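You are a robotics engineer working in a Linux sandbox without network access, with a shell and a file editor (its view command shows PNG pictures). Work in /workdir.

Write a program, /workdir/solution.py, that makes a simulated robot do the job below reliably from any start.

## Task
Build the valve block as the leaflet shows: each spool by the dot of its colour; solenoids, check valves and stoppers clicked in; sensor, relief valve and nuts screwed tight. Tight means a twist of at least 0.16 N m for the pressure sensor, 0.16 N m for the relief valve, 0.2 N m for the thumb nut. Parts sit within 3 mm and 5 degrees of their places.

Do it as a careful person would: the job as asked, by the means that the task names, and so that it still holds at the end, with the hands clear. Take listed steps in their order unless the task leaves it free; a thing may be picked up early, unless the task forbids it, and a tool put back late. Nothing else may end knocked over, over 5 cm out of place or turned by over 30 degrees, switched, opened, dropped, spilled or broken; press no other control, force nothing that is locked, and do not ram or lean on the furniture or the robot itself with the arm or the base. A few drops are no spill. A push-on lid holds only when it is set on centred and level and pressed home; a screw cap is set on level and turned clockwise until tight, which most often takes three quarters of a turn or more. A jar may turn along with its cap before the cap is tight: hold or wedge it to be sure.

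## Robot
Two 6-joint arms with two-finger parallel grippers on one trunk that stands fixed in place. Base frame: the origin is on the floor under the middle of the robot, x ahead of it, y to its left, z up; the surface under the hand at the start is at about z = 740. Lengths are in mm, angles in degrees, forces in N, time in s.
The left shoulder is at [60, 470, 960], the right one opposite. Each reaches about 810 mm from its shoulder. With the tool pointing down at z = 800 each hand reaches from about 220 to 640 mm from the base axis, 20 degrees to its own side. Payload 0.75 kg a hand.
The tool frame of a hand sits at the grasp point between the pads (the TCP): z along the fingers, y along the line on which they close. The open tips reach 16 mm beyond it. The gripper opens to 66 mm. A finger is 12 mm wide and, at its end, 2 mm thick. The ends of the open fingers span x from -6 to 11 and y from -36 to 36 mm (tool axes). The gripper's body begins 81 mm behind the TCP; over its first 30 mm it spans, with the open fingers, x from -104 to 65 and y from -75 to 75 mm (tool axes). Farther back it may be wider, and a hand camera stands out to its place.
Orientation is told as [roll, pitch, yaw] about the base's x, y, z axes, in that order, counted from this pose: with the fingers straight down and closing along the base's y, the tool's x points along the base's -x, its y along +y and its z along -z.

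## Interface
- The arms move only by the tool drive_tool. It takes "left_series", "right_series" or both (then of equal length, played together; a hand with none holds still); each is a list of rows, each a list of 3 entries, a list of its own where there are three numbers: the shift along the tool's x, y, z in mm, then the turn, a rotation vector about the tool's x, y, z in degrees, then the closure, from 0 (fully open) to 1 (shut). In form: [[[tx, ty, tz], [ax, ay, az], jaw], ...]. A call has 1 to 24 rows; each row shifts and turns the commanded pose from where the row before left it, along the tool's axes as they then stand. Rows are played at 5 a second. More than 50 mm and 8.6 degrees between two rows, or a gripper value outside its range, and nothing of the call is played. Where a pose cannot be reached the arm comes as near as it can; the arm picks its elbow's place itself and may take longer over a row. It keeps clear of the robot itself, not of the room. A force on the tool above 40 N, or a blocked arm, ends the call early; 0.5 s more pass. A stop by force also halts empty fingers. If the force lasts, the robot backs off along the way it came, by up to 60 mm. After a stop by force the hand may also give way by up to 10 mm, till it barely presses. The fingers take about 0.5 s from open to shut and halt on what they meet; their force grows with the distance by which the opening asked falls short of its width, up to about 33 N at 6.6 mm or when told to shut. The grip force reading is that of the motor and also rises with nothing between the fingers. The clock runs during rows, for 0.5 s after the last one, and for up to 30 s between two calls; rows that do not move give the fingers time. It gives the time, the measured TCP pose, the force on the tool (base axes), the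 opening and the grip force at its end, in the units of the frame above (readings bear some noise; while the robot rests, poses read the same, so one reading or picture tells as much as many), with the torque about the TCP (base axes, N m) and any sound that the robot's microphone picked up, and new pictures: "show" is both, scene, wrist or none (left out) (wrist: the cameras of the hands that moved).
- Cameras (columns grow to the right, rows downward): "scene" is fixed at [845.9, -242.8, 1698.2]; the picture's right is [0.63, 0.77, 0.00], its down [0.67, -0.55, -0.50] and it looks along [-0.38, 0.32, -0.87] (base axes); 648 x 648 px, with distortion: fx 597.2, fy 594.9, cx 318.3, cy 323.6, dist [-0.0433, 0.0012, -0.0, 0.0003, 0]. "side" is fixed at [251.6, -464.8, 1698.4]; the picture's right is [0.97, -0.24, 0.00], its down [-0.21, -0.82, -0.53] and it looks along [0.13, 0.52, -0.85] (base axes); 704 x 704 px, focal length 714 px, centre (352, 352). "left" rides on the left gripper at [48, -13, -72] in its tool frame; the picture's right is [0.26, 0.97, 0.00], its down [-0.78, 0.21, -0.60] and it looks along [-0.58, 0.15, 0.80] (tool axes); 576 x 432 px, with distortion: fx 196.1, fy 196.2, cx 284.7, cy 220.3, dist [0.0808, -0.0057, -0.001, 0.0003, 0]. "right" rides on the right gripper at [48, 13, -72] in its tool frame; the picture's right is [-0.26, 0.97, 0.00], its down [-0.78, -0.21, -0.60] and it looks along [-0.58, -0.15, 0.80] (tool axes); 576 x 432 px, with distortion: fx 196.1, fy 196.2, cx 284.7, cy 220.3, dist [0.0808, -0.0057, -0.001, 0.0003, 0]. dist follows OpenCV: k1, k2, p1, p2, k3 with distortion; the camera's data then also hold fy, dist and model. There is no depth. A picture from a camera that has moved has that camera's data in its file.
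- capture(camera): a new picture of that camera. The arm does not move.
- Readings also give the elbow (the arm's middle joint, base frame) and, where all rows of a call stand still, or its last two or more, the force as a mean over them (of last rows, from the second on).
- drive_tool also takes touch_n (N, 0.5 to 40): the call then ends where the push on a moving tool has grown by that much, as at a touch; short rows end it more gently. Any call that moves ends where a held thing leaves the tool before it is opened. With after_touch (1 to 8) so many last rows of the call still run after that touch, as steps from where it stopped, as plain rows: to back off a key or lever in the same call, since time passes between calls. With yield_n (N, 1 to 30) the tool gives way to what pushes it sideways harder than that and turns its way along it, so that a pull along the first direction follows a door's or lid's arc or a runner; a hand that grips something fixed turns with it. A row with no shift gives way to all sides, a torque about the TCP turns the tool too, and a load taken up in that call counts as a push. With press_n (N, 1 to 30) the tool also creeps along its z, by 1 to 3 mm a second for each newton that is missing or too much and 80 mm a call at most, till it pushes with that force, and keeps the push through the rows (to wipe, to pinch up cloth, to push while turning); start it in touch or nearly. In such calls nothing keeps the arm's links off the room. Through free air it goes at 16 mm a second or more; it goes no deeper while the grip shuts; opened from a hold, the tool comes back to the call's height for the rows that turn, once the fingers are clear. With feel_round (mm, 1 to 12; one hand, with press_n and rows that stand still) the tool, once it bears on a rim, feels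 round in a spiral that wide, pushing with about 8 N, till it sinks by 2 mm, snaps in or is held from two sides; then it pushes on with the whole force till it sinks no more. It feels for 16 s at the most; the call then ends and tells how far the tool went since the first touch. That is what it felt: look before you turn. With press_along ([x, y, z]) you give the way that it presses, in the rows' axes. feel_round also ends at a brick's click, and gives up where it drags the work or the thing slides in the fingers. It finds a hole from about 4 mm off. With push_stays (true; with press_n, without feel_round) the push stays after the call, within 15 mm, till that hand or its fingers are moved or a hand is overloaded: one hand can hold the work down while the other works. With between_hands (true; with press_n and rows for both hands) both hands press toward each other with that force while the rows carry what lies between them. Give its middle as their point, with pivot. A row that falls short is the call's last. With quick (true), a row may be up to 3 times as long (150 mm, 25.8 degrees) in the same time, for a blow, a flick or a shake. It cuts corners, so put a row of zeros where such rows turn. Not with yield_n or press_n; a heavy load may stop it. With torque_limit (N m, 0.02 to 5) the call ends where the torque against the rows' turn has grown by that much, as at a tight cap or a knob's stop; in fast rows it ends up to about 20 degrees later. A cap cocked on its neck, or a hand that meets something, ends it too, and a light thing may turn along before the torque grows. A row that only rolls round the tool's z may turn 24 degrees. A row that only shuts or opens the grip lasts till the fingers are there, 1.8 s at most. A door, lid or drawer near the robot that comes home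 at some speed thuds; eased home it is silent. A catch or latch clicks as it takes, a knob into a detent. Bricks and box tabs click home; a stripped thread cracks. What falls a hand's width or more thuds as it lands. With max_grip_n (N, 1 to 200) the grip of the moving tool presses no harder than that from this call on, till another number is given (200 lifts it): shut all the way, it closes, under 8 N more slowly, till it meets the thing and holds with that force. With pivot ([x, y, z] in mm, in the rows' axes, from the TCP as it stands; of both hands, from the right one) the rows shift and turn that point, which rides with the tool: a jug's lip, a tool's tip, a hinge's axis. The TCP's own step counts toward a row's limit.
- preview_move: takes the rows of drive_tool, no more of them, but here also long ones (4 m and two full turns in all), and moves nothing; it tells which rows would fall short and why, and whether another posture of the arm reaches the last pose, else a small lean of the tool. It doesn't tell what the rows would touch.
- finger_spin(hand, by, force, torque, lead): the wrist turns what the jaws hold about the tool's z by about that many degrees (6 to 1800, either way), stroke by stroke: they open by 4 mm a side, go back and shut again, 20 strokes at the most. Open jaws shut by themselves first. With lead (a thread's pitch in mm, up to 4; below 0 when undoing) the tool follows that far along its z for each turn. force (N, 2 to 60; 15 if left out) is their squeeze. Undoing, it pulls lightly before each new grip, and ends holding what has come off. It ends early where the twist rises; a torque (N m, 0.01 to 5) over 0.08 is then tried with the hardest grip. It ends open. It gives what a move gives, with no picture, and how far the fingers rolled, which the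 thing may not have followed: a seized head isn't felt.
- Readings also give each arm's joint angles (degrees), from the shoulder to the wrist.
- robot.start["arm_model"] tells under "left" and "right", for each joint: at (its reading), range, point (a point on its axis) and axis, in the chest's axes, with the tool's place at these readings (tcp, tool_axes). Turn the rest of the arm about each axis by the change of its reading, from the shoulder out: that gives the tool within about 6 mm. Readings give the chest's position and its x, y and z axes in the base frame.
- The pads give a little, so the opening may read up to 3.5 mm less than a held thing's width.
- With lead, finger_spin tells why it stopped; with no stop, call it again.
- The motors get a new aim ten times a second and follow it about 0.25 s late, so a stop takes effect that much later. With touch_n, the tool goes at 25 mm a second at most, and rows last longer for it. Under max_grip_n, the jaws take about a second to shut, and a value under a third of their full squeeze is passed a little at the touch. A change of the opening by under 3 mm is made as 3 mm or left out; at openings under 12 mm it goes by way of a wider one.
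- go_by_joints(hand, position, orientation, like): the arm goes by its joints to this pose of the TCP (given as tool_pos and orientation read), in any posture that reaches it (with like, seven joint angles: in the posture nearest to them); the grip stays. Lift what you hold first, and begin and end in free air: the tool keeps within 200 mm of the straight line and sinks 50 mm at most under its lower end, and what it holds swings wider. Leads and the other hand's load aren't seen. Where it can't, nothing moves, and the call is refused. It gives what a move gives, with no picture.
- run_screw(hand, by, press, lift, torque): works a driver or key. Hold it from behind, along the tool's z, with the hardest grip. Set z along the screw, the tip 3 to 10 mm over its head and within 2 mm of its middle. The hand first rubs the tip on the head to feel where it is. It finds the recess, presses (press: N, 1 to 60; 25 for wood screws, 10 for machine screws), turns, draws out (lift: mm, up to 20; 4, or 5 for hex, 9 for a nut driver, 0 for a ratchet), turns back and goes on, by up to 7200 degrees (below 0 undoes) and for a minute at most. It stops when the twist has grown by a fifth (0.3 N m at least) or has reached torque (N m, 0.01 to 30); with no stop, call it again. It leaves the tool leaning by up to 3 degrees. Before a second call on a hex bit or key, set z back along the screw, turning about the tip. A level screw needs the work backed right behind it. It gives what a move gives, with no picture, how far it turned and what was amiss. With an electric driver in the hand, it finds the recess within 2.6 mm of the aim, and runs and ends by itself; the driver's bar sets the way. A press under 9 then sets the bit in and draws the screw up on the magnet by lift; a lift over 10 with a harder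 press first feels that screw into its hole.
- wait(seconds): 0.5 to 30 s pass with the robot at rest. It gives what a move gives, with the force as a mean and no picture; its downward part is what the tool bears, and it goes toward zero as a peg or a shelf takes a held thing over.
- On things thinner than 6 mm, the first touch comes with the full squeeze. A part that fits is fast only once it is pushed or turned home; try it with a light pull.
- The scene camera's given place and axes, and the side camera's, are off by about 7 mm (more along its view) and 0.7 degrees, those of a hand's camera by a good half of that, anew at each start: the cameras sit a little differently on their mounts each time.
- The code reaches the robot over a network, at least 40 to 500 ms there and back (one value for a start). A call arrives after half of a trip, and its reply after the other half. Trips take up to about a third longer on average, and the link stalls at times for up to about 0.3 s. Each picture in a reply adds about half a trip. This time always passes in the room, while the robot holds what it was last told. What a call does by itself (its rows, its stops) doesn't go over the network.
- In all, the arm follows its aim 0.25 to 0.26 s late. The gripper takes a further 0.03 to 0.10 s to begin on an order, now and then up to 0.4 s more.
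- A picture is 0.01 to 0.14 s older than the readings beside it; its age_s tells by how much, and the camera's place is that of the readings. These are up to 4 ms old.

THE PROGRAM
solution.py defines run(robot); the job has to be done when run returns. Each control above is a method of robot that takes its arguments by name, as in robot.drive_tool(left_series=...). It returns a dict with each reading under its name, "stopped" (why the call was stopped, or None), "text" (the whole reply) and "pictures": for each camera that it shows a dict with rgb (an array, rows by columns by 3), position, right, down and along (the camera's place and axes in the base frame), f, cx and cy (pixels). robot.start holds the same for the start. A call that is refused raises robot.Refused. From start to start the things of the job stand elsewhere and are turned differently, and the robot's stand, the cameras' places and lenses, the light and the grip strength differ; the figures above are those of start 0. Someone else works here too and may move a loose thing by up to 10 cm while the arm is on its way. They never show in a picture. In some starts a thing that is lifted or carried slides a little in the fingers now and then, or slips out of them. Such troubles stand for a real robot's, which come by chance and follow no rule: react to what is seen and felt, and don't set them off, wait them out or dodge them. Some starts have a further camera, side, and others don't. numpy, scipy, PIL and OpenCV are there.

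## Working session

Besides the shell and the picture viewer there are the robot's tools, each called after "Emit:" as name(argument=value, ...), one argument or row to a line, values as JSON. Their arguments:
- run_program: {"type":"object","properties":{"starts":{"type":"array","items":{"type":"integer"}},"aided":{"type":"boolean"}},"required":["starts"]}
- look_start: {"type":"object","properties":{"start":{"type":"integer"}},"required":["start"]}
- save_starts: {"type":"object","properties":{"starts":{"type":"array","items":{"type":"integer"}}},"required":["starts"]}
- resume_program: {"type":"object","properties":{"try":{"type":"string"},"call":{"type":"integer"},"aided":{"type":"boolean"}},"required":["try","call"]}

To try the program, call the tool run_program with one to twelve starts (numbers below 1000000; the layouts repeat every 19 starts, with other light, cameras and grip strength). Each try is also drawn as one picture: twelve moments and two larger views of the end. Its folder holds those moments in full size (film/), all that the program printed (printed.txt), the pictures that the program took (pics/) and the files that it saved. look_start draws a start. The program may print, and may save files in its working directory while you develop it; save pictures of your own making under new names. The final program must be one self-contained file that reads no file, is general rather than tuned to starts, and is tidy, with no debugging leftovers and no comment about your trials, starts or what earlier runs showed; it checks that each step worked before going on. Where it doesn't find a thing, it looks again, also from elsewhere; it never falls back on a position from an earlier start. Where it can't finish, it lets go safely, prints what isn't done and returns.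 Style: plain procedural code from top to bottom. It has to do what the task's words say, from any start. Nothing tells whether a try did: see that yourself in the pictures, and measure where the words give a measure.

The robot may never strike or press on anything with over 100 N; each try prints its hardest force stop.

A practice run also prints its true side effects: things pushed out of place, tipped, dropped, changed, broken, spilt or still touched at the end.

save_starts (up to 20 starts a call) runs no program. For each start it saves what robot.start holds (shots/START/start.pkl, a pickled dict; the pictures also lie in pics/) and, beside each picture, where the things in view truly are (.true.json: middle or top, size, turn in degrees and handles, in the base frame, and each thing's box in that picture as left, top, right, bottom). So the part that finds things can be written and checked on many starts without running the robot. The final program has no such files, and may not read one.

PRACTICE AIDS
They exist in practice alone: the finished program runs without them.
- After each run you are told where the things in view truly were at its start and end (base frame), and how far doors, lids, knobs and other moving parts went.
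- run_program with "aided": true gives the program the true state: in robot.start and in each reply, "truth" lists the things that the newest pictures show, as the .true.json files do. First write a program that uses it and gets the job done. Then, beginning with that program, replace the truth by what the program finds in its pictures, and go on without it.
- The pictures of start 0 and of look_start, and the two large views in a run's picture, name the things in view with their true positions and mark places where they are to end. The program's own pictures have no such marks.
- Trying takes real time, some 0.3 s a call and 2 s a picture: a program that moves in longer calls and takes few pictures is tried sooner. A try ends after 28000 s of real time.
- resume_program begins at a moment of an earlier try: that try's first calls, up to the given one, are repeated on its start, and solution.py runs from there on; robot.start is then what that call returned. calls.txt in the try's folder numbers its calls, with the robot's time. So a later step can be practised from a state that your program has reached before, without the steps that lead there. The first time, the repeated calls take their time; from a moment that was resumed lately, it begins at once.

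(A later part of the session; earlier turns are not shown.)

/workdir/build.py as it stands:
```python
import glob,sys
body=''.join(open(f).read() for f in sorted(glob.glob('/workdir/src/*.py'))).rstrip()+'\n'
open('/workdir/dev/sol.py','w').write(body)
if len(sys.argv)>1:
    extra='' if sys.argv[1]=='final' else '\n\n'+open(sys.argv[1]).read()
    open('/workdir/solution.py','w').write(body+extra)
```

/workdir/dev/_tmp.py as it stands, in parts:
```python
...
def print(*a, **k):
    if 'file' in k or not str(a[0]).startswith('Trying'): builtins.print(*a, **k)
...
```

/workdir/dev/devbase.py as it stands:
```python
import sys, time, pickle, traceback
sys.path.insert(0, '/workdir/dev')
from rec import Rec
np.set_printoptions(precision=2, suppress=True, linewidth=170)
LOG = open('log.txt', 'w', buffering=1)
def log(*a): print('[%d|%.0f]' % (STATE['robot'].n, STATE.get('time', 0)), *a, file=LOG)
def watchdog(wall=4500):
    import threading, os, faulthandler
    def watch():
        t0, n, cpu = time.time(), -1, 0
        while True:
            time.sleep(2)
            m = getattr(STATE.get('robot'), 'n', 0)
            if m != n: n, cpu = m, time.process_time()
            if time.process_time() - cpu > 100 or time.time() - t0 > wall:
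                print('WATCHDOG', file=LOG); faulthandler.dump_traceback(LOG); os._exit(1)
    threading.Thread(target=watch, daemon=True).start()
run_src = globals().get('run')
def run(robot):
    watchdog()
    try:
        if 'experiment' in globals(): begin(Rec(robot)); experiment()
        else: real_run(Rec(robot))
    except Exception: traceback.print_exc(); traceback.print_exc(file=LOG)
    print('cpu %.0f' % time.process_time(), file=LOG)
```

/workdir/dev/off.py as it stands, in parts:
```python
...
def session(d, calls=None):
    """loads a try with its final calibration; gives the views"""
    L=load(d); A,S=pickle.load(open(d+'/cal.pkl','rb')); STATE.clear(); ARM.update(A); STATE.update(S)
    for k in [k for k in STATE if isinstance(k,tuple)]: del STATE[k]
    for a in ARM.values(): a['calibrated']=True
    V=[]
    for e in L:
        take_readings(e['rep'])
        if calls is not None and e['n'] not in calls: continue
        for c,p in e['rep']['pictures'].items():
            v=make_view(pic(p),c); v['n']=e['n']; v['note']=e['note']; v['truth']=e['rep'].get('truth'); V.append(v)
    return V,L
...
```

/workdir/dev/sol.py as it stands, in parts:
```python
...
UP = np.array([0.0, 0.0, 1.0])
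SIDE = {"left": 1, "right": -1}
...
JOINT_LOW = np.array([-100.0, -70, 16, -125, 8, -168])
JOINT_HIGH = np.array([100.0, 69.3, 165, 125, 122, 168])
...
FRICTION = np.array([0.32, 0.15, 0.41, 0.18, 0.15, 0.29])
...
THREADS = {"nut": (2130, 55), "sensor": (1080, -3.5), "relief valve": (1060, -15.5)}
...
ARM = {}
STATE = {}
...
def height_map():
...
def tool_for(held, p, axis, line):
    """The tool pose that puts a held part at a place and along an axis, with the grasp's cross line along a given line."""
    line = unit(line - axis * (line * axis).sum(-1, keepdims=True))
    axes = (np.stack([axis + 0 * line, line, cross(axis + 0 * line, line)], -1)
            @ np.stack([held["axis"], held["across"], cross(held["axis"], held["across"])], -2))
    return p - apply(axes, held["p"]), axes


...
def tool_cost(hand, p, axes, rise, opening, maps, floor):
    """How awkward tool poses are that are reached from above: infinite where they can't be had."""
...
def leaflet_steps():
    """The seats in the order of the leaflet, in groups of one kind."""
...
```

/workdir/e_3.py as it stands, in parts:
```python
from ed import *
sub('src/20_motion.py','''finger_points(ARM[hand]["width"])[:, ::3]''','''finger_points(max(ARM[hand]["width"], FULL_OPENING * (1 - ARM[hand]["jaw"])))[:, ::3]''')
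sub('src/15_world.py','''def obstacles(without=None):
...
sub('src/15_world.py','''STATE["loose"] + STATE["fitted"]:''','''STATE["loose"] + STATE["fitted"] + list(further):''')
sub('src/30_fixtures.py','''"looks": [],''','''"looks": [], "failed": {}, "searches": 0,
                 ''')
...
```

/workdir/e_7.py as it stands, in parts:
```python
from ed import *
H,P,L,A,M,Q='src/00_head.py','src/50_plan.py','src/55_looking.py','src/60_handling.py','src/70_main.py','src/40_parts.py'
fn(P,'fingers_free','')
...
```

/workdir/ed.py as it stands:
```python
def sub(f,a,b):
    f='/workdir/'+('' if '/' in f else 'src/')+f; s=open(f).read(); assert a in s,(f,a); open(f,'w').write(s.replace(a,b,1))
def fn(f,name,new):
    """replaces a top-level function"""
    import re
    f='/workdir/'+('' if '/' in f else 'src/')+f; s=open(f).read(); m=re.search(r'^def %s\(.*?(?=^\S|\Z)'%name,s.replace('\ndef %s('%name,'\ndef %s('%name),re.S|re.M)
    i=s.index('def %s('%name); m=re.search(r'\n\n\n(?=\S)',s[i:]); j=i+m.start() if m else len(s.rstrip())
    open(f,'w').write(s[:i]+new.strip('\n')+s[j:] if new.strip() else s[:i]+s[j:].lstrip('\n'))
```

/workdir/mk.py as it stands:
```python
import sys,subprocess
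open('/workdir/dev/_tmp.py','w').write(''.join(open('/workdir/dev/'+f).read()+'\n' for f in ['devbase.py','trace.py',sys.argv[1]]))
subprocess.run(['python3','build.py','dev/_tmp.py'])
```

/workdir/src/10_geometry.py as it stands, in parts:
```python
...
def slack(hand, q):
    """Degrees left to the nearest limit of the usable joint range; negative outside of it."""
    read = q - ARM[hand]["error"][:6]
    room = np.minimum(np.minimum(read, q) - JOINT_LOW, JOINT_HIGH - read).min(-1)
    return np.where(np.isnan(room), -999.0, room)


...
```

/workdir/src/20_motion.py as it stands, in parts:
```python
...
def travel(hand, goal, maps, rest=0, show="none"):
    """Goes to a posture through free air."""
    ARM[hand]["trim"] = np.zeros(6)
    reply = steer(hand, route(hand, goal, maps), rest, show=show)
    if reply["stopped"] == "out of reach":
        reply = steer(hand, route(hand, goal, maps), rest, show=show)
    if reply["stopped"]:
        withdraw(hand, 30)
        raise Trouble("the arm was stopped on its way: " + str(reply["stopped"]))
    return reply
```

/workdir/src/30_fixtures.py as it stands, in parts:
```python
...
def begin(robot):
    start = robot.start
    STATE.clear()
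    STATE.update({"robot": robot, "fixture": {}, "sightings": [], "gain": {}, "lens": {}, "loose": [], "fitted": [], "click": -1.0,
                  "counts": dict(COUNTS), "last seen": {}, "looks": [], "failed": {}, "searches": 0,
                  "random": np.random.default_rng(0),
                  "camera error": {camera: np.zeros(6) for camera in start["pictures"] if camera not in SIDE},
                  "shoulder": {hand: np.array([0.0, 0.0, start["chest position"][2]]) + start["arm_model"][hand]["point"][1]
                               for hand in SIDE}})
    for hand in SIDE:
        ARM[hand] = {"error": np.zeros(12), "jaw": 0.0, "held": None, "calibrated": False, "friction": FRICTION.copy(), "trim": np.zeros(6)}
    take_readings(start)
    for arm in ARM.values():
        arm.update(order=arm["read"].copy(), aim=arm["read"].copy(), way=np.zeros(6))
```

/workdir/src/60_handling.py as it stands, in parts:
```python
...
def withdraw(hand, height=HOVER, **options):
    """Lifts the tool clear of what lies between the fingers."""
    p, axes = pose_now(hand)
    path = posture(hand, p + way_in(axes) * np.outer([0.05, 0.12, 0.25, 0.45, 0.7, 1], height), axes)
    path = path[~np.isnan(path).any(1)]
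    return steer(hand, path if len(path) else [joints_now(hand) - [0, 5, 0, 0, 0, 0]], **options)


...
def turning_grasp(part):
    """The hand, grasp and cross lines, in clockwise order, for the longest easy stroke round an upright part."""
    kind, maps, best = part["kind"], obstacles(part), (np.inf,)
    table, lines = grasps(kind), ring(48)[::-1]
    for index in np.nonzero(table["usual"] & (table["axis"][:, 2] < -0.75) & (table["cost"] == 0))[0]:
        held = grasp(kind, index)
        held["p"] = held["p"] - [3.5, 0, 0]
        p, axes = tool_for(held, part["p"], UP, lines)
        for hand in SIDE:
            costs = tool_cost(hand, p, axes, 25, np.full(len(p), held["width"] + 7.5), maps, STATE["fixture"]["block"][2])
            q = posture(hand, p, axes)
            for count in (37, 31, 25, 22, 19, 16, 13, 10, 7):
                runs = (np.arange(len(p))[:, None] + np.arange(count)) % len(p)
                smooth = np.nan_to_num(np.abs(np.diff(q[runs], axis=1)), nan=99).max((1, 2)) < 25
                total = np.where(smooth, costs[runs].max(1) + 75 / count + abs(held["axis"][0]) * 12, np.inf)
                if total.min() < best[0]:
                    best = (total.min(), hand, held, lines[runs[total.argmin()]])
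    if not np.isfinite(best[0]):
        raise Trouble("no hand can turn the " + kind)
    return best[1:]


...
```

```bash
cd /workdir && cat > p1.py <<'EOF'
from ed import *
sub('20_motion.py','''    if reply["stopped"]:
        withdraw(hand, 30)
''','''    if reply["stopped"]:
        ARM[hand]["barred"] += [goal] * (ARM[hand]["held"] is None)
        withdraw(hand, 30)
''')
sub('30_fixtures.py','''        ARM[hand] = {"error": np.zeros(12), "jaw": 0.0, "held": None, "calibrated": False, "friction": FRICTION.copy(), "trim": np.zeros(6)}
''','''        ARM[hand] = {"error": np.zeros(12), "jaw": 0.0, "held": None, "calibrated": False, "friction": FRICTION.copy(),
                     "trim": np.zeros(6), "barred": []}
''')
sub('10_geometry.py','''    """Degrees left to the nearest limit of the usable joint range; negative outside of it."""
    read = q - ARM[hand]["error"][:6]
    room = np.minimum(np.minimum(read, q) - JOINT_LOW, JOINT_HIGH - read).min(-1)
''','''    """Degrees left to the nearest limit of the usable joint range, or to a posture that the arm was kept from; negative beyond."""
    read = q - ARM[hand]["error"][:6]
    room = np.minimum(np.minimum(read, q) - JOINT_LOW, JOINT_HIGH - read).min(-1)
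    for barred in ARM[hand]["barred"][-4:]:
        room = np.minimum(room, np.abs(q - barred).max(-1) - 8)
''')
sub('60_handling.py','''        p, axes = tool_for(held, part["p"], UP, lines)
        for hand in SIDE:
            costs = tool_cost(hand, p, axes, 25,''','''        p, axes = tool_for(held, part["seat"]["p"] - UP * 1.2, UP, lines)
        for hand in SIDE:
            costs = tool_cost(hand, p, axes, 33,''')
sub('dev/off.py',"    for a in ARM.values(): a['calibrated']=True","    for a in ARM.values(): a['calibrated']=True; a['barred']=[]")
EOF
python3 p1.py && python3 build.py && cat > t68.py <<'EOF'
import sys; sys.path.insert(0,'dev')
from off import *
for d in sorted(glob.glob('runs/022_*')+glob.glob('runs/021_*')):
    V,L=session(d,[]); STATE['heights']=height_map(); STATE['loose']=[]; steps=leaflet_steps(); STATE['fitted']=[]; row=[]
    for seats in steps:
        for s in seats:
            part=dict(s,seat=s); STATE['fitted'].append(part)
            if s['kind'] in THREADS:
                try: h,held,lines=turning_grasp(part); row.append('%s %s b%.0f n%d'%(s['kind'][:3],h[0],np.degrees(np.arctan2(held['axis'][0],-held['axis'][2])),len(lines)))
                except Trouble as e: row.append('NONE')
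    print(d[5:],STATE['fixture']['block'][:2].round(),' | '.join(row))
EOF
python3 t68.py; python3 t59.py '022_start1*' 2>&1 | cut -c1-400
```

```text
021_start0 [449. 101.] nut l b0 n37 | nut r b-23 n13 | sen l b0 n10 | rel l b-7 n13
021_start12 [442.  98.] nut l b0 n37 | nut r b-15 n10 | sen l b0 n10 | rel l b-7 n13
021_start13 [ 443. -200.] nut r b0 n37 | nut r b0 n37 | sen r b0 n10 | rel r b0 n13
021_start16 [ 445. -100.] nut l b-15 n10 | nut r b0 n37 | sen r b0 n10 | rel r b0 n10
021_start2 [442. -97.] nut l b-15 n13 | nut r b0 n37 | sen r b0 n10 | rel r b0 n10
021_start6 [447.  94.] nut l b0 n37 | nut r b-15 n13 | sen l b0 n10 | rel l b0 n13
022_start1 [502.  44.] nut l b0 n37 | nut r b-15 n13 | sen l b0 n10 | rel r b-7 n13
022_start10 [ 451. -198.] nut r b0 n37 | nut r b0 n37 | sen r b0 n10 | rel r b0 n13
022_start11 [444.  96.] nut l b0 n37 | nut r b-15 n13 | sen l b0 n10 | rel l b-7 n13
022_start14 [442. 100.] nut l b0 n37 | nut r b-15 n10 | sen l b0 n10 | rel l b0 n13
022_start15 [453.   0.] nut l b0 n37 | nut r b0 n37 | sen l b0 n10 | rel r b0 n10
022_start17 [445. -99.] nut l b-15 n10 | nut r b0 n37 | sen r b0 n13 | rel r b-7 n13
022_start3 [501. 157.] nut l b0 n37 | nut l b-15 n13 | sen l b0 n10 | rel l b0 n13
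022_start4 [ 403. -146.] nut r b0 n37 | nut r b0 n37 | sen r b0 n10 | rel r b-7 n13
022_start5 [446. 200.] nut l b0 n37 | nut l b0 n37 | sen l b0 n10 | rel l b0 n13
022_start7 [499. -48.] nut l b-15 n10 | nut r b0 n37 | sen l b0 n10 | rel r b0 n13
022_start8 [447.  99.] nut l b0 n37 | nut r b-15 n10 | sen l b0 n10 | rel l b0 n10
022_start9 [494.  51.] nut l b0 n37 | nut r b-15 n10 | sen l b0 n10 | rel r b0 n10
1 19s 18 18 sole@[607, 25] l-120*[15  0] 10/39> | //
10 31s 18 18 sens@[538, -87] rE* 3/21> | //
11 18s 18 18 // | sole@[294, 360] l60 4/18 | sens@[520, -41] r128 9/27> | chec@[299, -161] r60 6/16
14 18s 18 18 // | reli@[571, 61] l60 9/15
15 26s 18 18 // | stop@[465, -150] r-82*[-43   0] 10/37>
17 131s 17 18 insp | insp | insp | insp | // | insp | insp | insp | insp | insp | insp | insp | insp | insp | insp | insp | insp | insp | insp | insp
```

```bash
cd /workdir && python3 mk.py e0.py
```

```text
(no output)
```

Emit:
run_program(
  starts=[19,20,21,22,26,28,29,30,33,34,36,37],
  aided=true,
)

```text
start 19: the program ran to its end; ended at 1744 s after 682 calls; force stops 0; side effects: none; picture: runs/025_start19/film.png
truly, at the start (base frame, mm): red spool middle [460.0, 346.0, 768.0], turned -90.0 degrees; blue spool middle [609.0, 486.0, 764.0], turned -44.0 degrees; red spool middle [485.0, 253.0, 764.0], turned -166.0 degrees; blue spool middle [460.0, 404.0, 768.0], turned -90.0 degrees; oil strainer middle [553.0, 138.0, 763.0], turned -94.0 degrees; retaining strap middle [320.0, 100.0, 758.0], turned -90.0 degrees; shift solenoid middle [675.0, 340.0, 754.0], turned -20.0 degrees; shift solenoid middle [277.0, 328.0, 754.0], turned 5.0 degrees; shift solenoid middle [353.0, 258.0, 754.0], turned 97.0 degrees; shift solenoid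 middle [598.0, 97.0, 754.0], turned -82.0 degrees; check valve middle [363.0, -65.0, 748.0], turned -12.0 degrees; port stopper middle [543.0, 52.0, 751.0], turned -148.0 degrees; thumb nut middle [305.0, -83.0, 753.0], turned -144.0 degrees; check valve middle [357.0, -234.0, 748.0], turned -83.0 degrees; port stopper middle [344.0, -133.0, 751.0], turned -49.0 degrees; thumb nut middle [351.0, -300.0, 753.0], turned -10.0 degrees
truly, at the end (base frame, mm): red spool middle [467.0, 78.0, 784.0], turned -120.0 degrees; blue spool middle [467.0, 122.0, 784.0], turned -83.0 degrees; red spool middle [467.0, 166.0, 784.0], turned 172.0 degrees; blue spool middle [467.0, 34.0, 784.0], turned 127.0 degrees; oil strainer middle [417.0, 190.0, 784.0], turned -95.0 degrees; retaining strap middle [467.0, 100.0, 840.0], turned -90.0 degrees; shift solenoid middle [467.0, 166.0, 820.0], turned -61.0 degrees; shift solenoid middle [467.0, 78.0, 820.0], turned 59.0 degrees; shift solenoid middle [467.0, 122.0, 820.0], turned 82.0 degrees; shift solenoid middle [467.0, 34.0, 820.0], turned 79.0 degrees; check valve middle [417.0, 154.0, 794.0], turned -119.0 degrees; port stopper middle [417.0, 118.0, 798.0], turned -83.0 degrees; thumb nut middle [467.0, 4.0, 857.0], turned -179.0 degrees; check valve middle [417.0, 46.0, 793.0], turned 171.0 degrees; port stopper middle [417.0, 82.0, 798.0], turned -157.0 degrees; thumb nut middle [467.0, 196.0, 857.0], turned 11.0 degrees
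The valve block is built.

start 20: the program ran to its end; ended at 1474 s after 608 calls; force stops 0; side effects: none; picture: runs/025_start20/film.png
truly, at the start (base frame, mm): red spool middle [350.0, 332.0, 764.0], turned 164.0 degrees; blue spool middle [370.0, 419.0, 764.0], turned 121.0 degrees; red spool middle [368.0, 186.0, 764.0], turned -119.0 degrees; blue spool middle [353.0, 379.0, 764.0], turned 154.0 degrees; oil strainer middle [675.0, -265.0, 763.0], turned 76.0 degrees; retaining strap middle [370.0, 50.0, 758.0], turned -90.0 degrees; shift solenoid middle [476.0, 512.0, 754.0], turned -144.0 degrees; shift solenoid middle [600.0, 32.0, 754.0], turned -49.0 degrees; shift solenoid middle [628.0, 163.0, 754.0], turned 68.0 degrees; shift solenoid middle [691.0, 484.0, 754.0], turned 23.0 degrees; check valve middle [413.0, -194.0, 748.0], turned 9.0 degrees; port stopper middle [654.0, -91.0, 751.0], turned 47.0 degrees; thumb nut middle [412.0, -35.0, 753.0], turned 58.0 degrees; check valve middle [354.0, -219.0, 748.0], turned 99.0 degrees; port stopper middle [685.0, -328.0, 751.0], turned 32.0 degrees; thumb nut middle [556.0, -380.0, 753.0], turned 92.0 degrees
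truly, at the end (base frame, mm): red spool middle [517.0, 28.0, 784.0], turned -16.0 degrees; blue spool middle [517.0, 72.0, 784.0], turned -53.0 degrees; red spool middle [517.0, 116.0, 784.0], turned -165.0 degrees; blue spool middle [517.0, -16.0, 784.0], turned -111.0 degrees; oil strainer middle [467.0, 140.0, 784.0], turned 133.0 degrees; retaining strap middle [517.0, 50.0, 840.0], turned -90.0 degrees; shift solenoid middle [517.0, 28.0, 820.0], turned 137.0 degrees; shift solenoid middle [517.0, -16.0, 820.0], turned 102.0 degrees; shift solenoid middle [517.0, 116.0, 820.0], turned 111.0 degrees; shift solenoid middle [517.0, 72.0, 820.0], turned 48.0 degrees; port stopper middle [467.0, 68.0, 798.0], turned 68.0 degrees; thumb nut middle [517.0, 146.0, 857.0], turned -80.0 degrees; check valve middle [467.0, 104.0, 794.0], turned -134.0 degrees; port stopper middle [467.0, 32.0, 798.0], turned 57.0 degrees; thumb nut middle [517.0, -46.0, 857.0], turned 108.0 degrees; pressure sensor middle [467.0, 140.0, 815.0], turned -136.0 degrees
The valve block is built.

start 21: the program ran to its end; ended at 1610 s after 631 calls; force stops 0; side effects: none; picture: runs/025_start21/film.png
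truly, at the start (base frame, mm): red spool middle [377.0, 124.0, 764.0], turned -147.0 degrees; blue spool middle [346.0, 316.0, 764.0], turned -95.0 degrees; red spool middle [362.0, 9.0, 764.0], turned -95.0 degrees; blue spool middle [277.0, 120.0, 764.0], turned 116.0 degrees; oil strainer middle [277.0, -314.0, 763.0], turned 135.0 degrees; retaining strap middle [320.0, -100.0, 758.0], turned -90.0 degrees; shift solenoid middle [539.0, 329.0, 754.0], turned 47.0 degrees; shift solenoid middle [329.0, 134.0, 754.0], turned 102.0 degrees; shift solenoid middle [598.0, -138.0, 754.0], turned 9.0 degrees; shift solenoid middle [556.0, -43.0, 754.0], turned -116.0 degrees; check valve middle [371.0, -250.0, 748.0], turned -98.0 degrees; port stopper middle [319.0, -362.0, 751.0], turned 158.0 degrees; thumb nut middle [489.0, -444.0, 769.0], turned 170.0 degrees; check valve middle [304.0, -244.0, 748.0], turned 11.0 degrees; port stopper middle [362.0, -425.0, 751.0], turned 135.0 degrees; thumb nut middle [519.0, -496.0, 769.0], turned 130.0 degrees
truly, at the end (base frame, mm): red spool middle [467.0, -34.0, 784.0], turned -162.0 degrees; red spool middle [467.0, -122.0, 784.0], turned -117.0 degrees; blue spool middle [467.0, -78.0, 784.0], turned 96.0 degrees; oil strainer middle [417.0, -10.0, 784.0], turned -92.0 degrees; retaining strap middle [467.0, -100.0, 840.0], turned -90.0 degrees; shift solenoid middle [467.0, -78.0, 820.0], turned -119.0 degrees; shift solenoid middle [467.0, -34.0, 820.0], turned 77.0 degrees; shift solenoid middle [467.0, -166.0, 820.0], turned -72.0 degrees; shift solenoid middle [467.0, -122.0, 820.0], turned 73.0 degrees; check valve middle [417.0, -46.0, 793.0], turned -118.0 degrees; port stopper middle [417.0, -118.0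, 798.0], turned 145.0 degrees; thumb nut middle [467.0, -4.0, 857.0], turned 168.0 degrees; check valve middle [417.0, -154.0, 793.0], turned 125.0 degrees; port stopper middle [417.0, -82.0, 798.0], turned 119.0 degrees; thumb nut middle [467.0, -196.0, 857.0], turned 149.0 degrees; pressure sensor middle [417.0, -10.0, 815.0], turned -169.0 degrees
The valve block is built.

start 22: the program ran to its end; ended at 1628 s after 686 calls; force stops 0; side effects: none; picture: runs/025_start22/film.png
truly, at the start (base frame, mm): red spool middle [356.0, 313.0, 764.0], turned -63.0 degrees; blue spool middle [485.0, 544.0, 764.0], turned -15.0 degrees; red spool middle [304.0, 273.0, 764.0], turned 112.0 degrees; blue spool middle [429.0, 545.0, 764.0], turned -6.0 degrees; oil strainer middle [612.0, 283.0, 763.0], turned 47.0 degrees; retaining strap middle [370.0, 150.0, 758.0], turned -90.0 degrees; shift solenoid middle [441.0, 631.0, 754.0], turned 91.0 degrees; shift solenoid middle [633.0, 129.0, 754.0], turned -51.0 degrees; shift solenoid middle [427.0, 315.0, 757.0], turned 104.0 degrees; shift solenoid middle [450.0, 456.0, 754.0], turned 140.0 degrees; check valve middle [462.0, -16.0, 748.0], turned 104.0 degrees; port stopper middle [578.0, 32.0, 751.0], turned -22.0 degrees; thumb nut middle [444.0, -57.0, 753.0], turned -19.0 degrees; check valve middle [375.0, -122.0, 748.0], turned -54.0 degrees; port stopper middle [634.0, 25.0, 751.0], turned -88.0 degrees; thumb nut middle [555.0, -210.0, 769.0], turned -164.0 degrees
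truly, at the end (base frame, mm): red spool middle [517.0, 216.0, 784.0], turned -123.0 degrees; blue spool middle [517.0, 84.0, 784.0], turned -74.0 degrees; red spool middle [517.0, 128.0, 784.0], turned 111.0 degrees; blue spool middle [517.0, 172.0, 784.0], turned -53.0 degrees; oil strainer middle [467.0, 240.0, 784.0], turned 32.0 degrees; retaining strap middle [517.0, 150.0, 840.0], turned -90.0 degrees; shift solenoid middle [517.0, 172.0, 820.0], turned 65.0 degrees; shift solenoid middle [517.0, 84.0, 820.0], turned 116.0 degrees; shift solenoid middle [517.0, 128.0, 820.0], turned -142.0 degrees; shift solenoid middle [517.0, 216.0, 820.0], turned 61.0 degrees; check valve middle [467.0, 96.0, 793.0], turned 108.0 degrees; port stopper middle [467.0, 168.0, 798.0], turned 84.0 degrees; thumb nut middle [517.0, 54.0, 857.0], turned -10.0 degrees; check valve middle [467.0, 204.0, 794.0], turned -120.0 degrees; port stopper middle [467.0, 132.0, 798.0], turned 41.0 degrees; thumb nut middle [517.0, 246.0, 857.0], turned -119.0 degrees
The valve block is built.

start 26: the program ran to its end; ended at 1868 s after 680 calls; force stops 0; side effects: none; picture: runs/025_start26/film.png
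truly, at the start (base frame, mm): red spool middle [394.0, 100.0, 764.0], turned -50.0 degrees; blue spool middle [368.0, 393.0, 764.0], turned 112.0 degrees; red spool middle [336.0, 183.0, 764.0], turned 121.0 degrees; blue spool middle [437.0, 148.0, 764.0], turned -3.0 degrees; oil strainer middle [398.0, -191.0, 763.0], turned 37.0 degrees; retaining strap middle [370.0, -50.0, 758.0], turned -90.0 degrees; shift solenoid middle [334.0, 103.0, 754.0], turned 151.0 degrees; shift solenoid middle [611.0, -12.0, 754.0], turned -48.0 degrees; shift solenoid middle [619.0, -160.0, 754.0], turned -137.0 degrees; shift solenoid middle [625.0, 370.0, 754.0], turned 86.0 degrees; check valve middle [306.0, -176.0, 748.0], turned 150.0 degrees; port stopper middle [671.0, -258.0, 751.0], turned -118.0 degrees; thumb nut middle [467.0, -337.0, 753.0], turned -24.0 degrees; check valve middle [378.0, -304.0, 748.0], turned -79.0 degrees; port stopper middle [546.0, -200.0, 755.0], turned 142.0 degrees; thumb nut middle [592.0, -438.0, 769.0], turned 104.0 degrees
truly, at the end (base frame, mm): red spool middle [517.0, -72.0, 784.0], turned -73.0 degrees; blue spool middle [517.0, -28.0, 784.0], turned -87.0 degrees; red spool middle [517.0, 16.0, 784.0], turned 100.0 degrees; blue spool middle [517.0, -116.0, 784.0], turned -99.0 degrees; retaining strap middle [517.0, -50.0, 840.0], turned -90.0 degrees; shift solenoid middle [517.0, 16.0, 820.0], turned 101.0 degrees; shift solenoid middle [517.0, -116.0, 820.0], turned 78.0 degrees; shift solenoid middle [517.0, -72.0, 820.0], turned 175.0 degrees; shift solenoid middle [517.0, -28.0, 820.0], turned 100.0 degrees; port stopper middle [467.0, -32.0, 798.0], turned -101.0 degrees; thumb nut middle [517.0, 46.0, 857.0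], turned -174.0 degrees; check valve middle [467.0, -104.0, 794.0], turned 137.0 degrees; port stopper middle [467.0, -68.0, 798.0], turned 16.0 degrees; thumb nut middle [517.0, -146.0, 857.0], turned 119.0 degrees; pressure sensor middle [467.0, 40.0, 815.0], turned -171.0 degrees; relief valve middle [467.0, -140.0, 803.0], turned -98.0 degrees
The valve block is built.

start 28: the program ran to its end; ended at 1834 s after 690 calls; force stops 1, the hardest at 40 N; side effects: none; picture: runs/025_start28/film.png
truly, at the start (base frame, mm): red spool middle [381.0, 208.0, 764.0], turned 73.0 degrees; blue spool middle [392.0, 436.0, 764.0], turned -103.0 degrees; red spool middle [510.0, 238.0, 768.0], turned -90.0 degrees; blue spool middle [453.0, 342.0, 764.0], turned 123.0 degrees; oil strainer middle [324.0, -359.0, 763.0], turned 111.0 degrees; retaining strap middle [370.0, 50.0, 758.0], turned -90.0 degrees; shift solenoid middle [328.0, 440.0, 754.0], turned -133.0 degrees; shift solenoid middle [615.0, 256.0, 754.0], turned -2.0 degrees; shift solenoid middle [450.0, 210.0, 757.0], turned -165.0 degrees; shift solenoid middle [741.0, 422.0, 754.0], turned 35.0 degrees; check valve middle [467.0, -194.0, 748.0], turned -122.0 degrees; port stopper middle [422.0, -202.0, 751.0], turned 151.0 degrees; thumb nut middle [533.0, -183.0, 769.0], turned -46.0 degrees; check valve middle [508.0, -228.0, 759.0], turned -90.0 degrees; port stopper middle [368.0, -92.0, 751.0], turned 162.0 degrees; thumb nut middle [372.0, -180.0, 753.0], turned 172.0 degrees
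truly, at the end (base frame, mm): blue spool middle [517.0, -16.0, 784.0], turned 14.0 degrees; blue spool middle [517.0, 72.0, 784.0], turned 100.0 degrees; oil strainer middle [467.0, 140.0, 784.0], turned -25.0 degrees; retaining strap middle [517.0, 50.0, 840.0], turned -90.0 degrees; shift solenoid middle [517.0, -16.0, 820.0], turned 102.0 degrees; shift solenoid middle [517.0, 72.0, 820.0], turned 49.0 degrees; shift solenoid middle [517.0, 116.0, 820.0], turned -172.0 degrees; shift solenoid middle [517.0, 28.0, 820.0], turned -146.0 degrees; check valve middle [467.0, -4.0, 793.0], turned 170.0 degrees; port stopper middle [467.0, 32.0, 798.0], turned 22.0 degrees; thumb nut middle [517.0, -46.0, 857.0], turned -52.0 degrees; check valve middle [467.0, 104.0, 794.0], turned -165.0 degrees; port stopper middle [467.0, 68.0, 798.0], turned 170.0 degrees; thumb nut middle [517.0, 146.0, 857.0], turned -106.0 degrees; pressure sensor middle [467.0, 140.0, 815.0], turned -133.0 degrees; relief valve middle [467.0, -40.0, 803.0], turned -174.0 degrees
The valve block is built.

start 29: the program ran to its end; ended at 1608 s after 628 calls; force stops 0; side effects: none; picture: runs/025_start29/film.png
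truly, at the start (base frame, mm): red spool middle [341.0, 62.0, 764.0], turned -148.0 degrees; blue spool middle [373.0, 256.0, 764.0], turned -48.0 degrees; red spool middle [267.0, -10.0, 764.0], turned -67.0 degrees; blue spool middle [521.0, 231.0, 764.0], turned 88.0 degrees; oil strainer middle [348.0, -210.0, 759.0], turned 89.0 degrees; retaining strap middle [320.0, -200.0, 758.0], turned -90.0 degrees; shift solenoid middle [708.0, 148.0, 754.0], turned -29.0 degrees; shift solenoid middle [598.0, -131.0, 754.0], turned 100.0 degrees; shift solenoid middle [559.0, -239.0, 754.0], turned 18.0 degrees; shift solenoid middle [611.0, 136.0, 754.0], turned 161.0 degrees; check valve middle [402.0, -356.0, 748.0], turned -40.0 degrees; port stopper middle [382.0, -532.0, 751.0], turned -44.0 degrees; thumb nut middle [574.0, -322.0, 753.0], turned 31.0 degrees; check valve middle [458.0, -478.0, 759.0], turned -90.0 degrees; port stopper middle [343.0, -408.0, 751.0], turned 29.0 degrees; thumb nut middle [313.0, -358.0, 753.0], turned 30.0 degrees
truly, at the end (base frame, mm): red spool middle [467.0, -134.0, 784.0], turned -156.0 degrees; blue spool middle [467.0, -266.0, 784.0], turned -52.0 degrees; red spool middle [467.0, -222.0, 784.0], turned -106.0 degrees; blue spool middle [467.0, -178.0, 784.0], turned 34.0 degrees; oil strainer middle [417.0, -110.0, 784.0], turned -159.0 degrees; retaining strap middle [467.0, -200.0, 840.0], turned -90.0 degrees; shift solenoid middle [467.0, -222.0, 820.0], turned -118.0 degrees; shift solenoid middle [467.0, -178.0, 820.0], turned 11.0 degrees; shift solenoid middle [467.0, -266.0, 820.0], turned 100.0 degrees; shift solenoid middle [467.0, -134.0, 820.0], turned 107.0 degrees; check valve middle [417.0, -146.0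, 794.0], turned -102.0 degrees; port stopper middle [417.0, -182.0, 798.0], turned -7.0 degrees; thumb nut middle [467.0, -104.0, 857.0], turned 40.0 degrees; check valve middle [417.0, -254.0, 793.0], turned 38.0 degrees; port stopper middle [417.0, -218.0, 798.0], turned 156.0 degrees; thumb nut middle [467.0, -296.0, 857.0], turned 10.0 degrees
The valve block is built.

start 30: the program ran to its end; ended at 1493 s after 453 calls; force stops 0; side effects: vb solenoid3 on the floor; picture: runs/025_start30/film.png
truly, at the start (base frame, mm): red spool middle [355.0, 233.0, 764.0], turned 95.0 degrees; blue spool middle [460.0, 462.0, 768.0], turned -90.0 degrees; red spool middle [469.0, 242.0, 760.0], turned 72.0 degrees; blue spool middle [414.0, 472.0, 764.0], turned 36.0 degrees; oil strainer middle [635.0, 148.0, 763.0], turned 77.0 degrees; retaining strap middle [320.0, 100.0, 758.0], turned -90.0 degrees; shift solenoid middle [469.0, 588.0, 754.0], turned -18.0 degrees; shift solenoid middle [294.0, 282.0, 754.0], turned -9.0 degrees; shift solenoid middle [571.0, 155.0, 754.0], turned 97.0 degrees; shift solenoid middle [292.0, 364.0, 754.0], turned 102.0 degrees; check valve middle [354.0, -107.0, 748.0], turned 115.0 degrees; port stopper middle [624.0, -95.0, 751.0], turned -15.0 degrees; thumb nut middle [418.0, -345.0, 753.0], turned 163.0 degrees; check valve middle [303.0, -159.0, 748.0], turned 73.0 degrees; port stopper middle [400.0, -120.0, 751.0], turned -164.0 degrees; thumb nut middle [605.0, -260.0, 753.0], turned 168.0 degrees
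truly, at the end (base frame, mm): red spool middle [467.0, 78.0, 784.0], turned 90.0 degrees; blue spool middle [467.0, 34.0, 784.0], turned 42.0 degrees; red spool middle [467.0, 166.0, 784.0], turned -122.0 degrees; blue spool middle [467.0, 122.0, 784.0], turned -5.0 degrees; oil strainer middle [635.0, 148.0, 763.0], turned 77.0 degrees; retaining strap middle [320.0, 100.0, 758.0], turned -90.0 degrees; shift solenoid middle [467.0, 166.0, 820.0], turned 64.0 degrees; shift solenoid middle [467.0, 78.0, 820.0], turned -148.0 degrees; shift solenoid middle [677.0, -11.0, 754.0], turned -6.0 degrees; shift solenoid middle [927.0, 255.0, 14.0], turned -5.0 degrees; check valve middle [354.0, -107.0, 748.0], turned 115.0 degrees; port stopper middle [624.0, -95.0, 751.0], turned -15.0 degrees; thumb nut middle [418.0, -345.0, 753.0], turned 163.0 degrees; check valve middle [303.0, -159.0, 748.0], turned 73.0 degrees; port stopper middle [400.0, -120.0, 751.0], turned -164.0 degrees; thumb nut middle [605.0, -260.0, 753.0], turned 168.0 degrees
Not done: solenoid, solenoid, strap, nut, nut, strainer, sensor, relief valve, check valve, check valve, stopper, stopper

start 33: the program ran to its end; ended at 1498 s after 627 calls; force stops 0; side effects: none; picture: runs/025_start33/film.png
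truly, at the start (base frame, mm): red spool middle [460.0, 346.0, 768.0], turned -90.0 degrees; blue spool middle [471.0, 515.0, 764.0], turned -11.0 degrees; red spool middle [375.0, 292.0, 764.0], turned 34.0 degrees; blue spool middle [383.0, 365.0, 764.0], turned -171.0 degrees; oil strainer middle [578.0, -207.0, 763.0], turned 162.0 degrees; retaining strap middle [320.0, 100.0, 758.0], turned -90.0 degrees; shift solenoid middle [360.0, 441.0, 754.0], turned 126.0 degrees; shift solenoid middle [312.0, 356.0, 754.0], turned 33.0 degrees; shift solenoid middle [530.0, 174.0, 757.0], turned 23.0 degrees; shift solenoid middle [303.0, 271.0, 754.0], turned -32.0 degrees; check valve middle [416.0, -134.0, 748.0], turned -42.0 degrees; port stopper middle [360.0, -124.0, 751.0], turned -81.0 degrees; thumb nut middle [418.0, -303.0, 753.0], turned 3.0 degrees; check valve middle [458.0, -178.0, 759.0], turned -90.0 degrees; port stopper middle [520.0, -337.0, 751.0], turned -137.0 degrees; thumb nut middle [306.0, -172.0, 753.0], turned 174.0 degrees
truly, at the end (base frame, mm): red spool middle [467.0, 166.0, 784.0], turned -128.0 degrees; blue spool middle [467.0, 122.0, 784.0], turned -55.0 degrees; oil strainer middle [417.0, 190.0, 784.0], turned 134.0 degrees; retaining strap middle [468.0, 100.0, 840.0], turned -90.0 degrees; shift solenoid middle [467.0, 122.0, 820.0], turned 83.0 degrees; shift solenoid middle [467.0, 78.0, 820.0], turned 60.0 degrees; shift solenoid middle [467.0, 34.0, 820.0], turned 170.0 degrees; shift solenoid middle [467.0, 166.0, 820.0], turned 93.0 degrees; check valve middle [417.0, 46.0, 794.0], turned 166.0 degrees; port stopper middle [417.0, 118.0, 798.0], turned -58.0 degrees; thumb nut middle [467.0, 196.0, 857.0], turned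 51.0 degrees; check valve middle [417.0, 154.0, 794.0], turned -173.0 degrees; port stopper middle [417.0, 82.0, 798.0], turned 148.0 degrees; thumb nut middle [467.0, 4.0, 857.0], turned 47.0 degrees; pressure sensor middle [417.0, 190.0, 815.0], turned -118.0 degrees; relief valve middle [417.0, 10.0, 803.0], turned 162.0 degrees
The valve block is built.

start 34: the program ran to its end; ended at 1507 s after 577 calls; force stops 0; side effects: none; picture: runs/025_start34/film.png
truly, at the start (base frame, mm): red spool middle [273.0, 271.0, 764.0], turned -98.0 degrees; blue spool middle [389.0, 370.0, 764.0], turned -138.0 degrees; red spool middle [366.0, 119.0, 764.0], turned 28.0 degrees; blue spool middle [423.0, 292.0, 764.0], turned 131.0 degrees; oil strainer middle [366.0, -181.0, 763.0], turned -94.0 degrees; retaining strap middle [320.0, 0.0, 758.0], turned -90.0 degrees; shift solenoid middle [635.0, 182.0, 754.0], turned 26.0 degrees; shift solenoid middle [537.0, 423.0, 754.0], turned 53.0 degrees; shift solenoid middle [290.0, 161.0, 754.0], turned -136.0 degrees; shift solenoid middle [621.0, 371.0, 754.0], turned -37.0 degrees; check valve middle [608.0, -36.0, 748.0], turned -128.0 degrees; port stopper middle [260.0, -235.0, 751.0], turned 145.0 degrees; thumb nut middle [603.0, -97.0, 753.0], turned 94.0 degrees; check valve middle [458.0, -278.0, 759.0], turned -90.0 degrees; port stopper middle [455.0, -150.0, 752.0], turned 147.0 degrees; thumb nut middle [331.0, -223.0, 753.0], turned -27.0 degrees
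truly, at the end (base frame, mm): red spool middle [467.0, 66.0, 784.0], turned -146.0 degrees; blue spool middle [467.0, -66.0, 784.0], turned -11.0 degrees; red spool middle [467.0, -22.0, 784.0], turned 2.0 degrees; blue spool middle [467.0, 22.0, 784.0], turned 105.0 degrees; oil strainer middle [417.0, 90.0, 784.0], turned 75.0 degrees; retaining strap middle [467.0, 0.0, 840.0], turned -90.0 degrees; shift solenoid middle [467.0, -22.0, 820.0], turned 100.0 degrees; shift solenoid middle [467.0, 66.0, 820.0], turned 89.0 degrees; shift solenoid middle [467.0, 22.0, 820.0], turned -172.0 degrees; shift solenoid middle [467.0, -66.0, 820.0], turned 123.0 degrees; check valve middle [417.0, -54.0, 794.0], turned 180.0 degrees; port stopper middle [417.0, -18.0, 798.0], turned -102.0 degrees; thumb nut middle [467.0, 96.0, 857.0], turned 74.0 degrees; check valve middle [417.0, 54.0, 794.0], turned -150.0 degrees; port stopper middle [417.0, 18.0, 798.0], turned 86.0 degrees; thumb nut middle [467.0, -96.0, 857.0], turned -49.0 degrees
The valve block is built.

start 36: the program ran to its end; ended at 1910 s after 769 calls; force stops 0; side effects: none; picture: runs/025_start36/film.png
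truly, at the start (base frame, mm): red spool middle [351.0, 111.0, 764.0], turned -116.0 degrees; blue spool middle [554.0, 317.0, 764.0], turned 138.0 degrees; red spool middle [392.0, 97.0, 764.0], turned 19.0 degrees; blue spool middle [269.0, 163.0, 764.0], turned 166.0 degrees; oil strainer middle [348.0, -399.0, 763.0], turned 4.0 degrees; retaining strap middle [320.0, -100.0, 758.0], turned -90.0 degrees; shift solenoid middle [273.0, 68.0, 754.0], turned -86.0 degrees; shift solenoid middle [668.0, 111.0, 754.0], turned -4.0 degrees; shift solenoid middle [300.0, 328.0, 754.0], turned 7.0 degrees; shift solenoid middle [624.0, 195.0, 754.0], turned -32.0 degrees; check valve middle [455.0, -250.0, 748.0], turned -131.0 degrees; port stopper middle [614.0, -352.0, 751.0], turned 102.0 degrees; thumb nut middle [503.0, -346.0, 769.0], turned 64.0 degrees; check valve middle [567.0, -371.0, 748.0], turned 41.0 degrees; port stopper middle [303.0, -277.0, 751.0], turned 69.0 degrees; thumb nut middle [508.0, -535.0, 753.0], turned 82.0 degrees
truly, at the end (base frame, mm): red spool middle [467.0, -122.0, 784.0], turned -137.0 degrees; blue spool middle [467.0, -166.0, 784.0], turned 19.0 degrees; red spool middle [467.0, -34.0, 784.0], turned 7.0 degrees; blue spool middle [467.0, -78.0, 784.0], turned 139.0 degrees; oil strainer middle [417.0, -10.0, 784.0], turned 24.0 degrees; retaining strap middle [467.0, -100.0, 840.0], turned -90.0 degrees; shift solenoid middle [467.0, -166.0, 820.0], turned -93.0 degrees; shift solenoid middle [467.0, -122.0, 820.0], turned -80.0 degrees; shift solenoid middle [467.0, -78.0, 820.0], turned 143.0 degrees; shift solenoid middle [467.0, -34.0, 820.0], turned 96.0 degrees; check valve middle [417.0, -46.0, 793.0], turned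 -162.0 degrees; port stopper middle [417.0, -118.0, 798.0], turned 72.0 degrees; thumb nut middle [467.0, -196.0, 857.0], turned 66.0 degrees; check valve middle [417.0, -154.0, 793.0], turned 19.0 degrees; port stopper middle [417.0, -82.0, 798.0], turned 40.0 degrees; thumb nut middle [467.0, -4.0, 857.0], turned 121.0 degrees
The valve block is built.

start 37: the program ran to its end; ended at 1458 s after 605 calls; force stops 1, the hardest at 40 N; side effects: none; picture: runs/025_start37/film.png
truly, at the start (base frame, mm): red spool middle [424.0, 386.0, 764.0], turned -100.0 degrees; blue spool middle [353.0, 354.0, 764.0], turned 9.0 degrees; red spool middle [368.0, 274.0, 764.0], turned -62.0 degrees; blue spool middle [460.0, 404.0, 768.0], turned -90.0 degrees; oil strainer middle [472.0, -364.0, 763.0], turned 60.0 degrees; retaining strap middle [320.0, 100.0, 758.0], turned -90.0 degrees; shift solenoid middle [386.0, 548.0, 754.0], turned -52.0 degrees; shift solenoid middle [625.0, 357.0, 754.0], turned -79.0 degrees; shift solenoid middle [572.0, 145.0, 754.0], turned -14.0 degrees; shift solenoid middle [583.0, -1.0, 754.0], turned -64.0 degrees; check valve middle [350.0, -43.0, 748.0], turned 71.0 degrees; port stopper middle [263.0, -215.0, 751.0], turned -160.0 degrees; thumb nut middle [372.0, -175.0, 753.0], turned 147.0 degrees; check valve middle [458.0, -178.0, 759.0], turned -90.0 degrees; port stopper middle [430.0, -333.0, 750.0], turned 48.0 degrees; thumb nut middle [604.0, -197.0, 753.0], turned -176.0 degrees
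truly, at the end (base frame, mm): red spool middle [467.0, 78.0, 784.0], turned -129.0 degrees; blue spool middle [467.0, 122.0, 784.0], turned -7.0 degrees; red spool middle [467.0, 166.0, 784.0], turned -84.0 degrees; blue spool middle [467.0, 34.0, 784.0], turned -134.0 degrees; oil strainer middle [417.0, 190.0, 784.0], turned -8.0 degrees; retaining strap middle [467.0, 100.0, 840.0], turned -90.0 degrees; shift solenoid middle [467.0, 78.0, 820.0], turned 61.0 degrees; shift solenoid middle [467.0, 166.0, 820.0], turned 70.0 degrees; shift solenoid middle [467.0, 122.0, 820.0], turned 111.0 degrees; shift solenoid middle [467.0, 34.0, 820.0], turned -128.0 degrees; check valve middle [417.0, 46.0, 793.0], turned -177.0 degrees; port stopper middle [417.0, 82.0, 798.0], turned 73.0 degrees; thumb nut middle [467.0, 4.0, 857.0], turned 91.0 degrees; check valve middle [417.0, 154.0, 793.0], turned 27.0 degrees; thumb nut middle [467.0, 196.0, 857.0], turned 143.0 degrees; pressure sensor middle [417.0, 190.0, 815.0], turned -122.0 degrees
The valve block is built.
```

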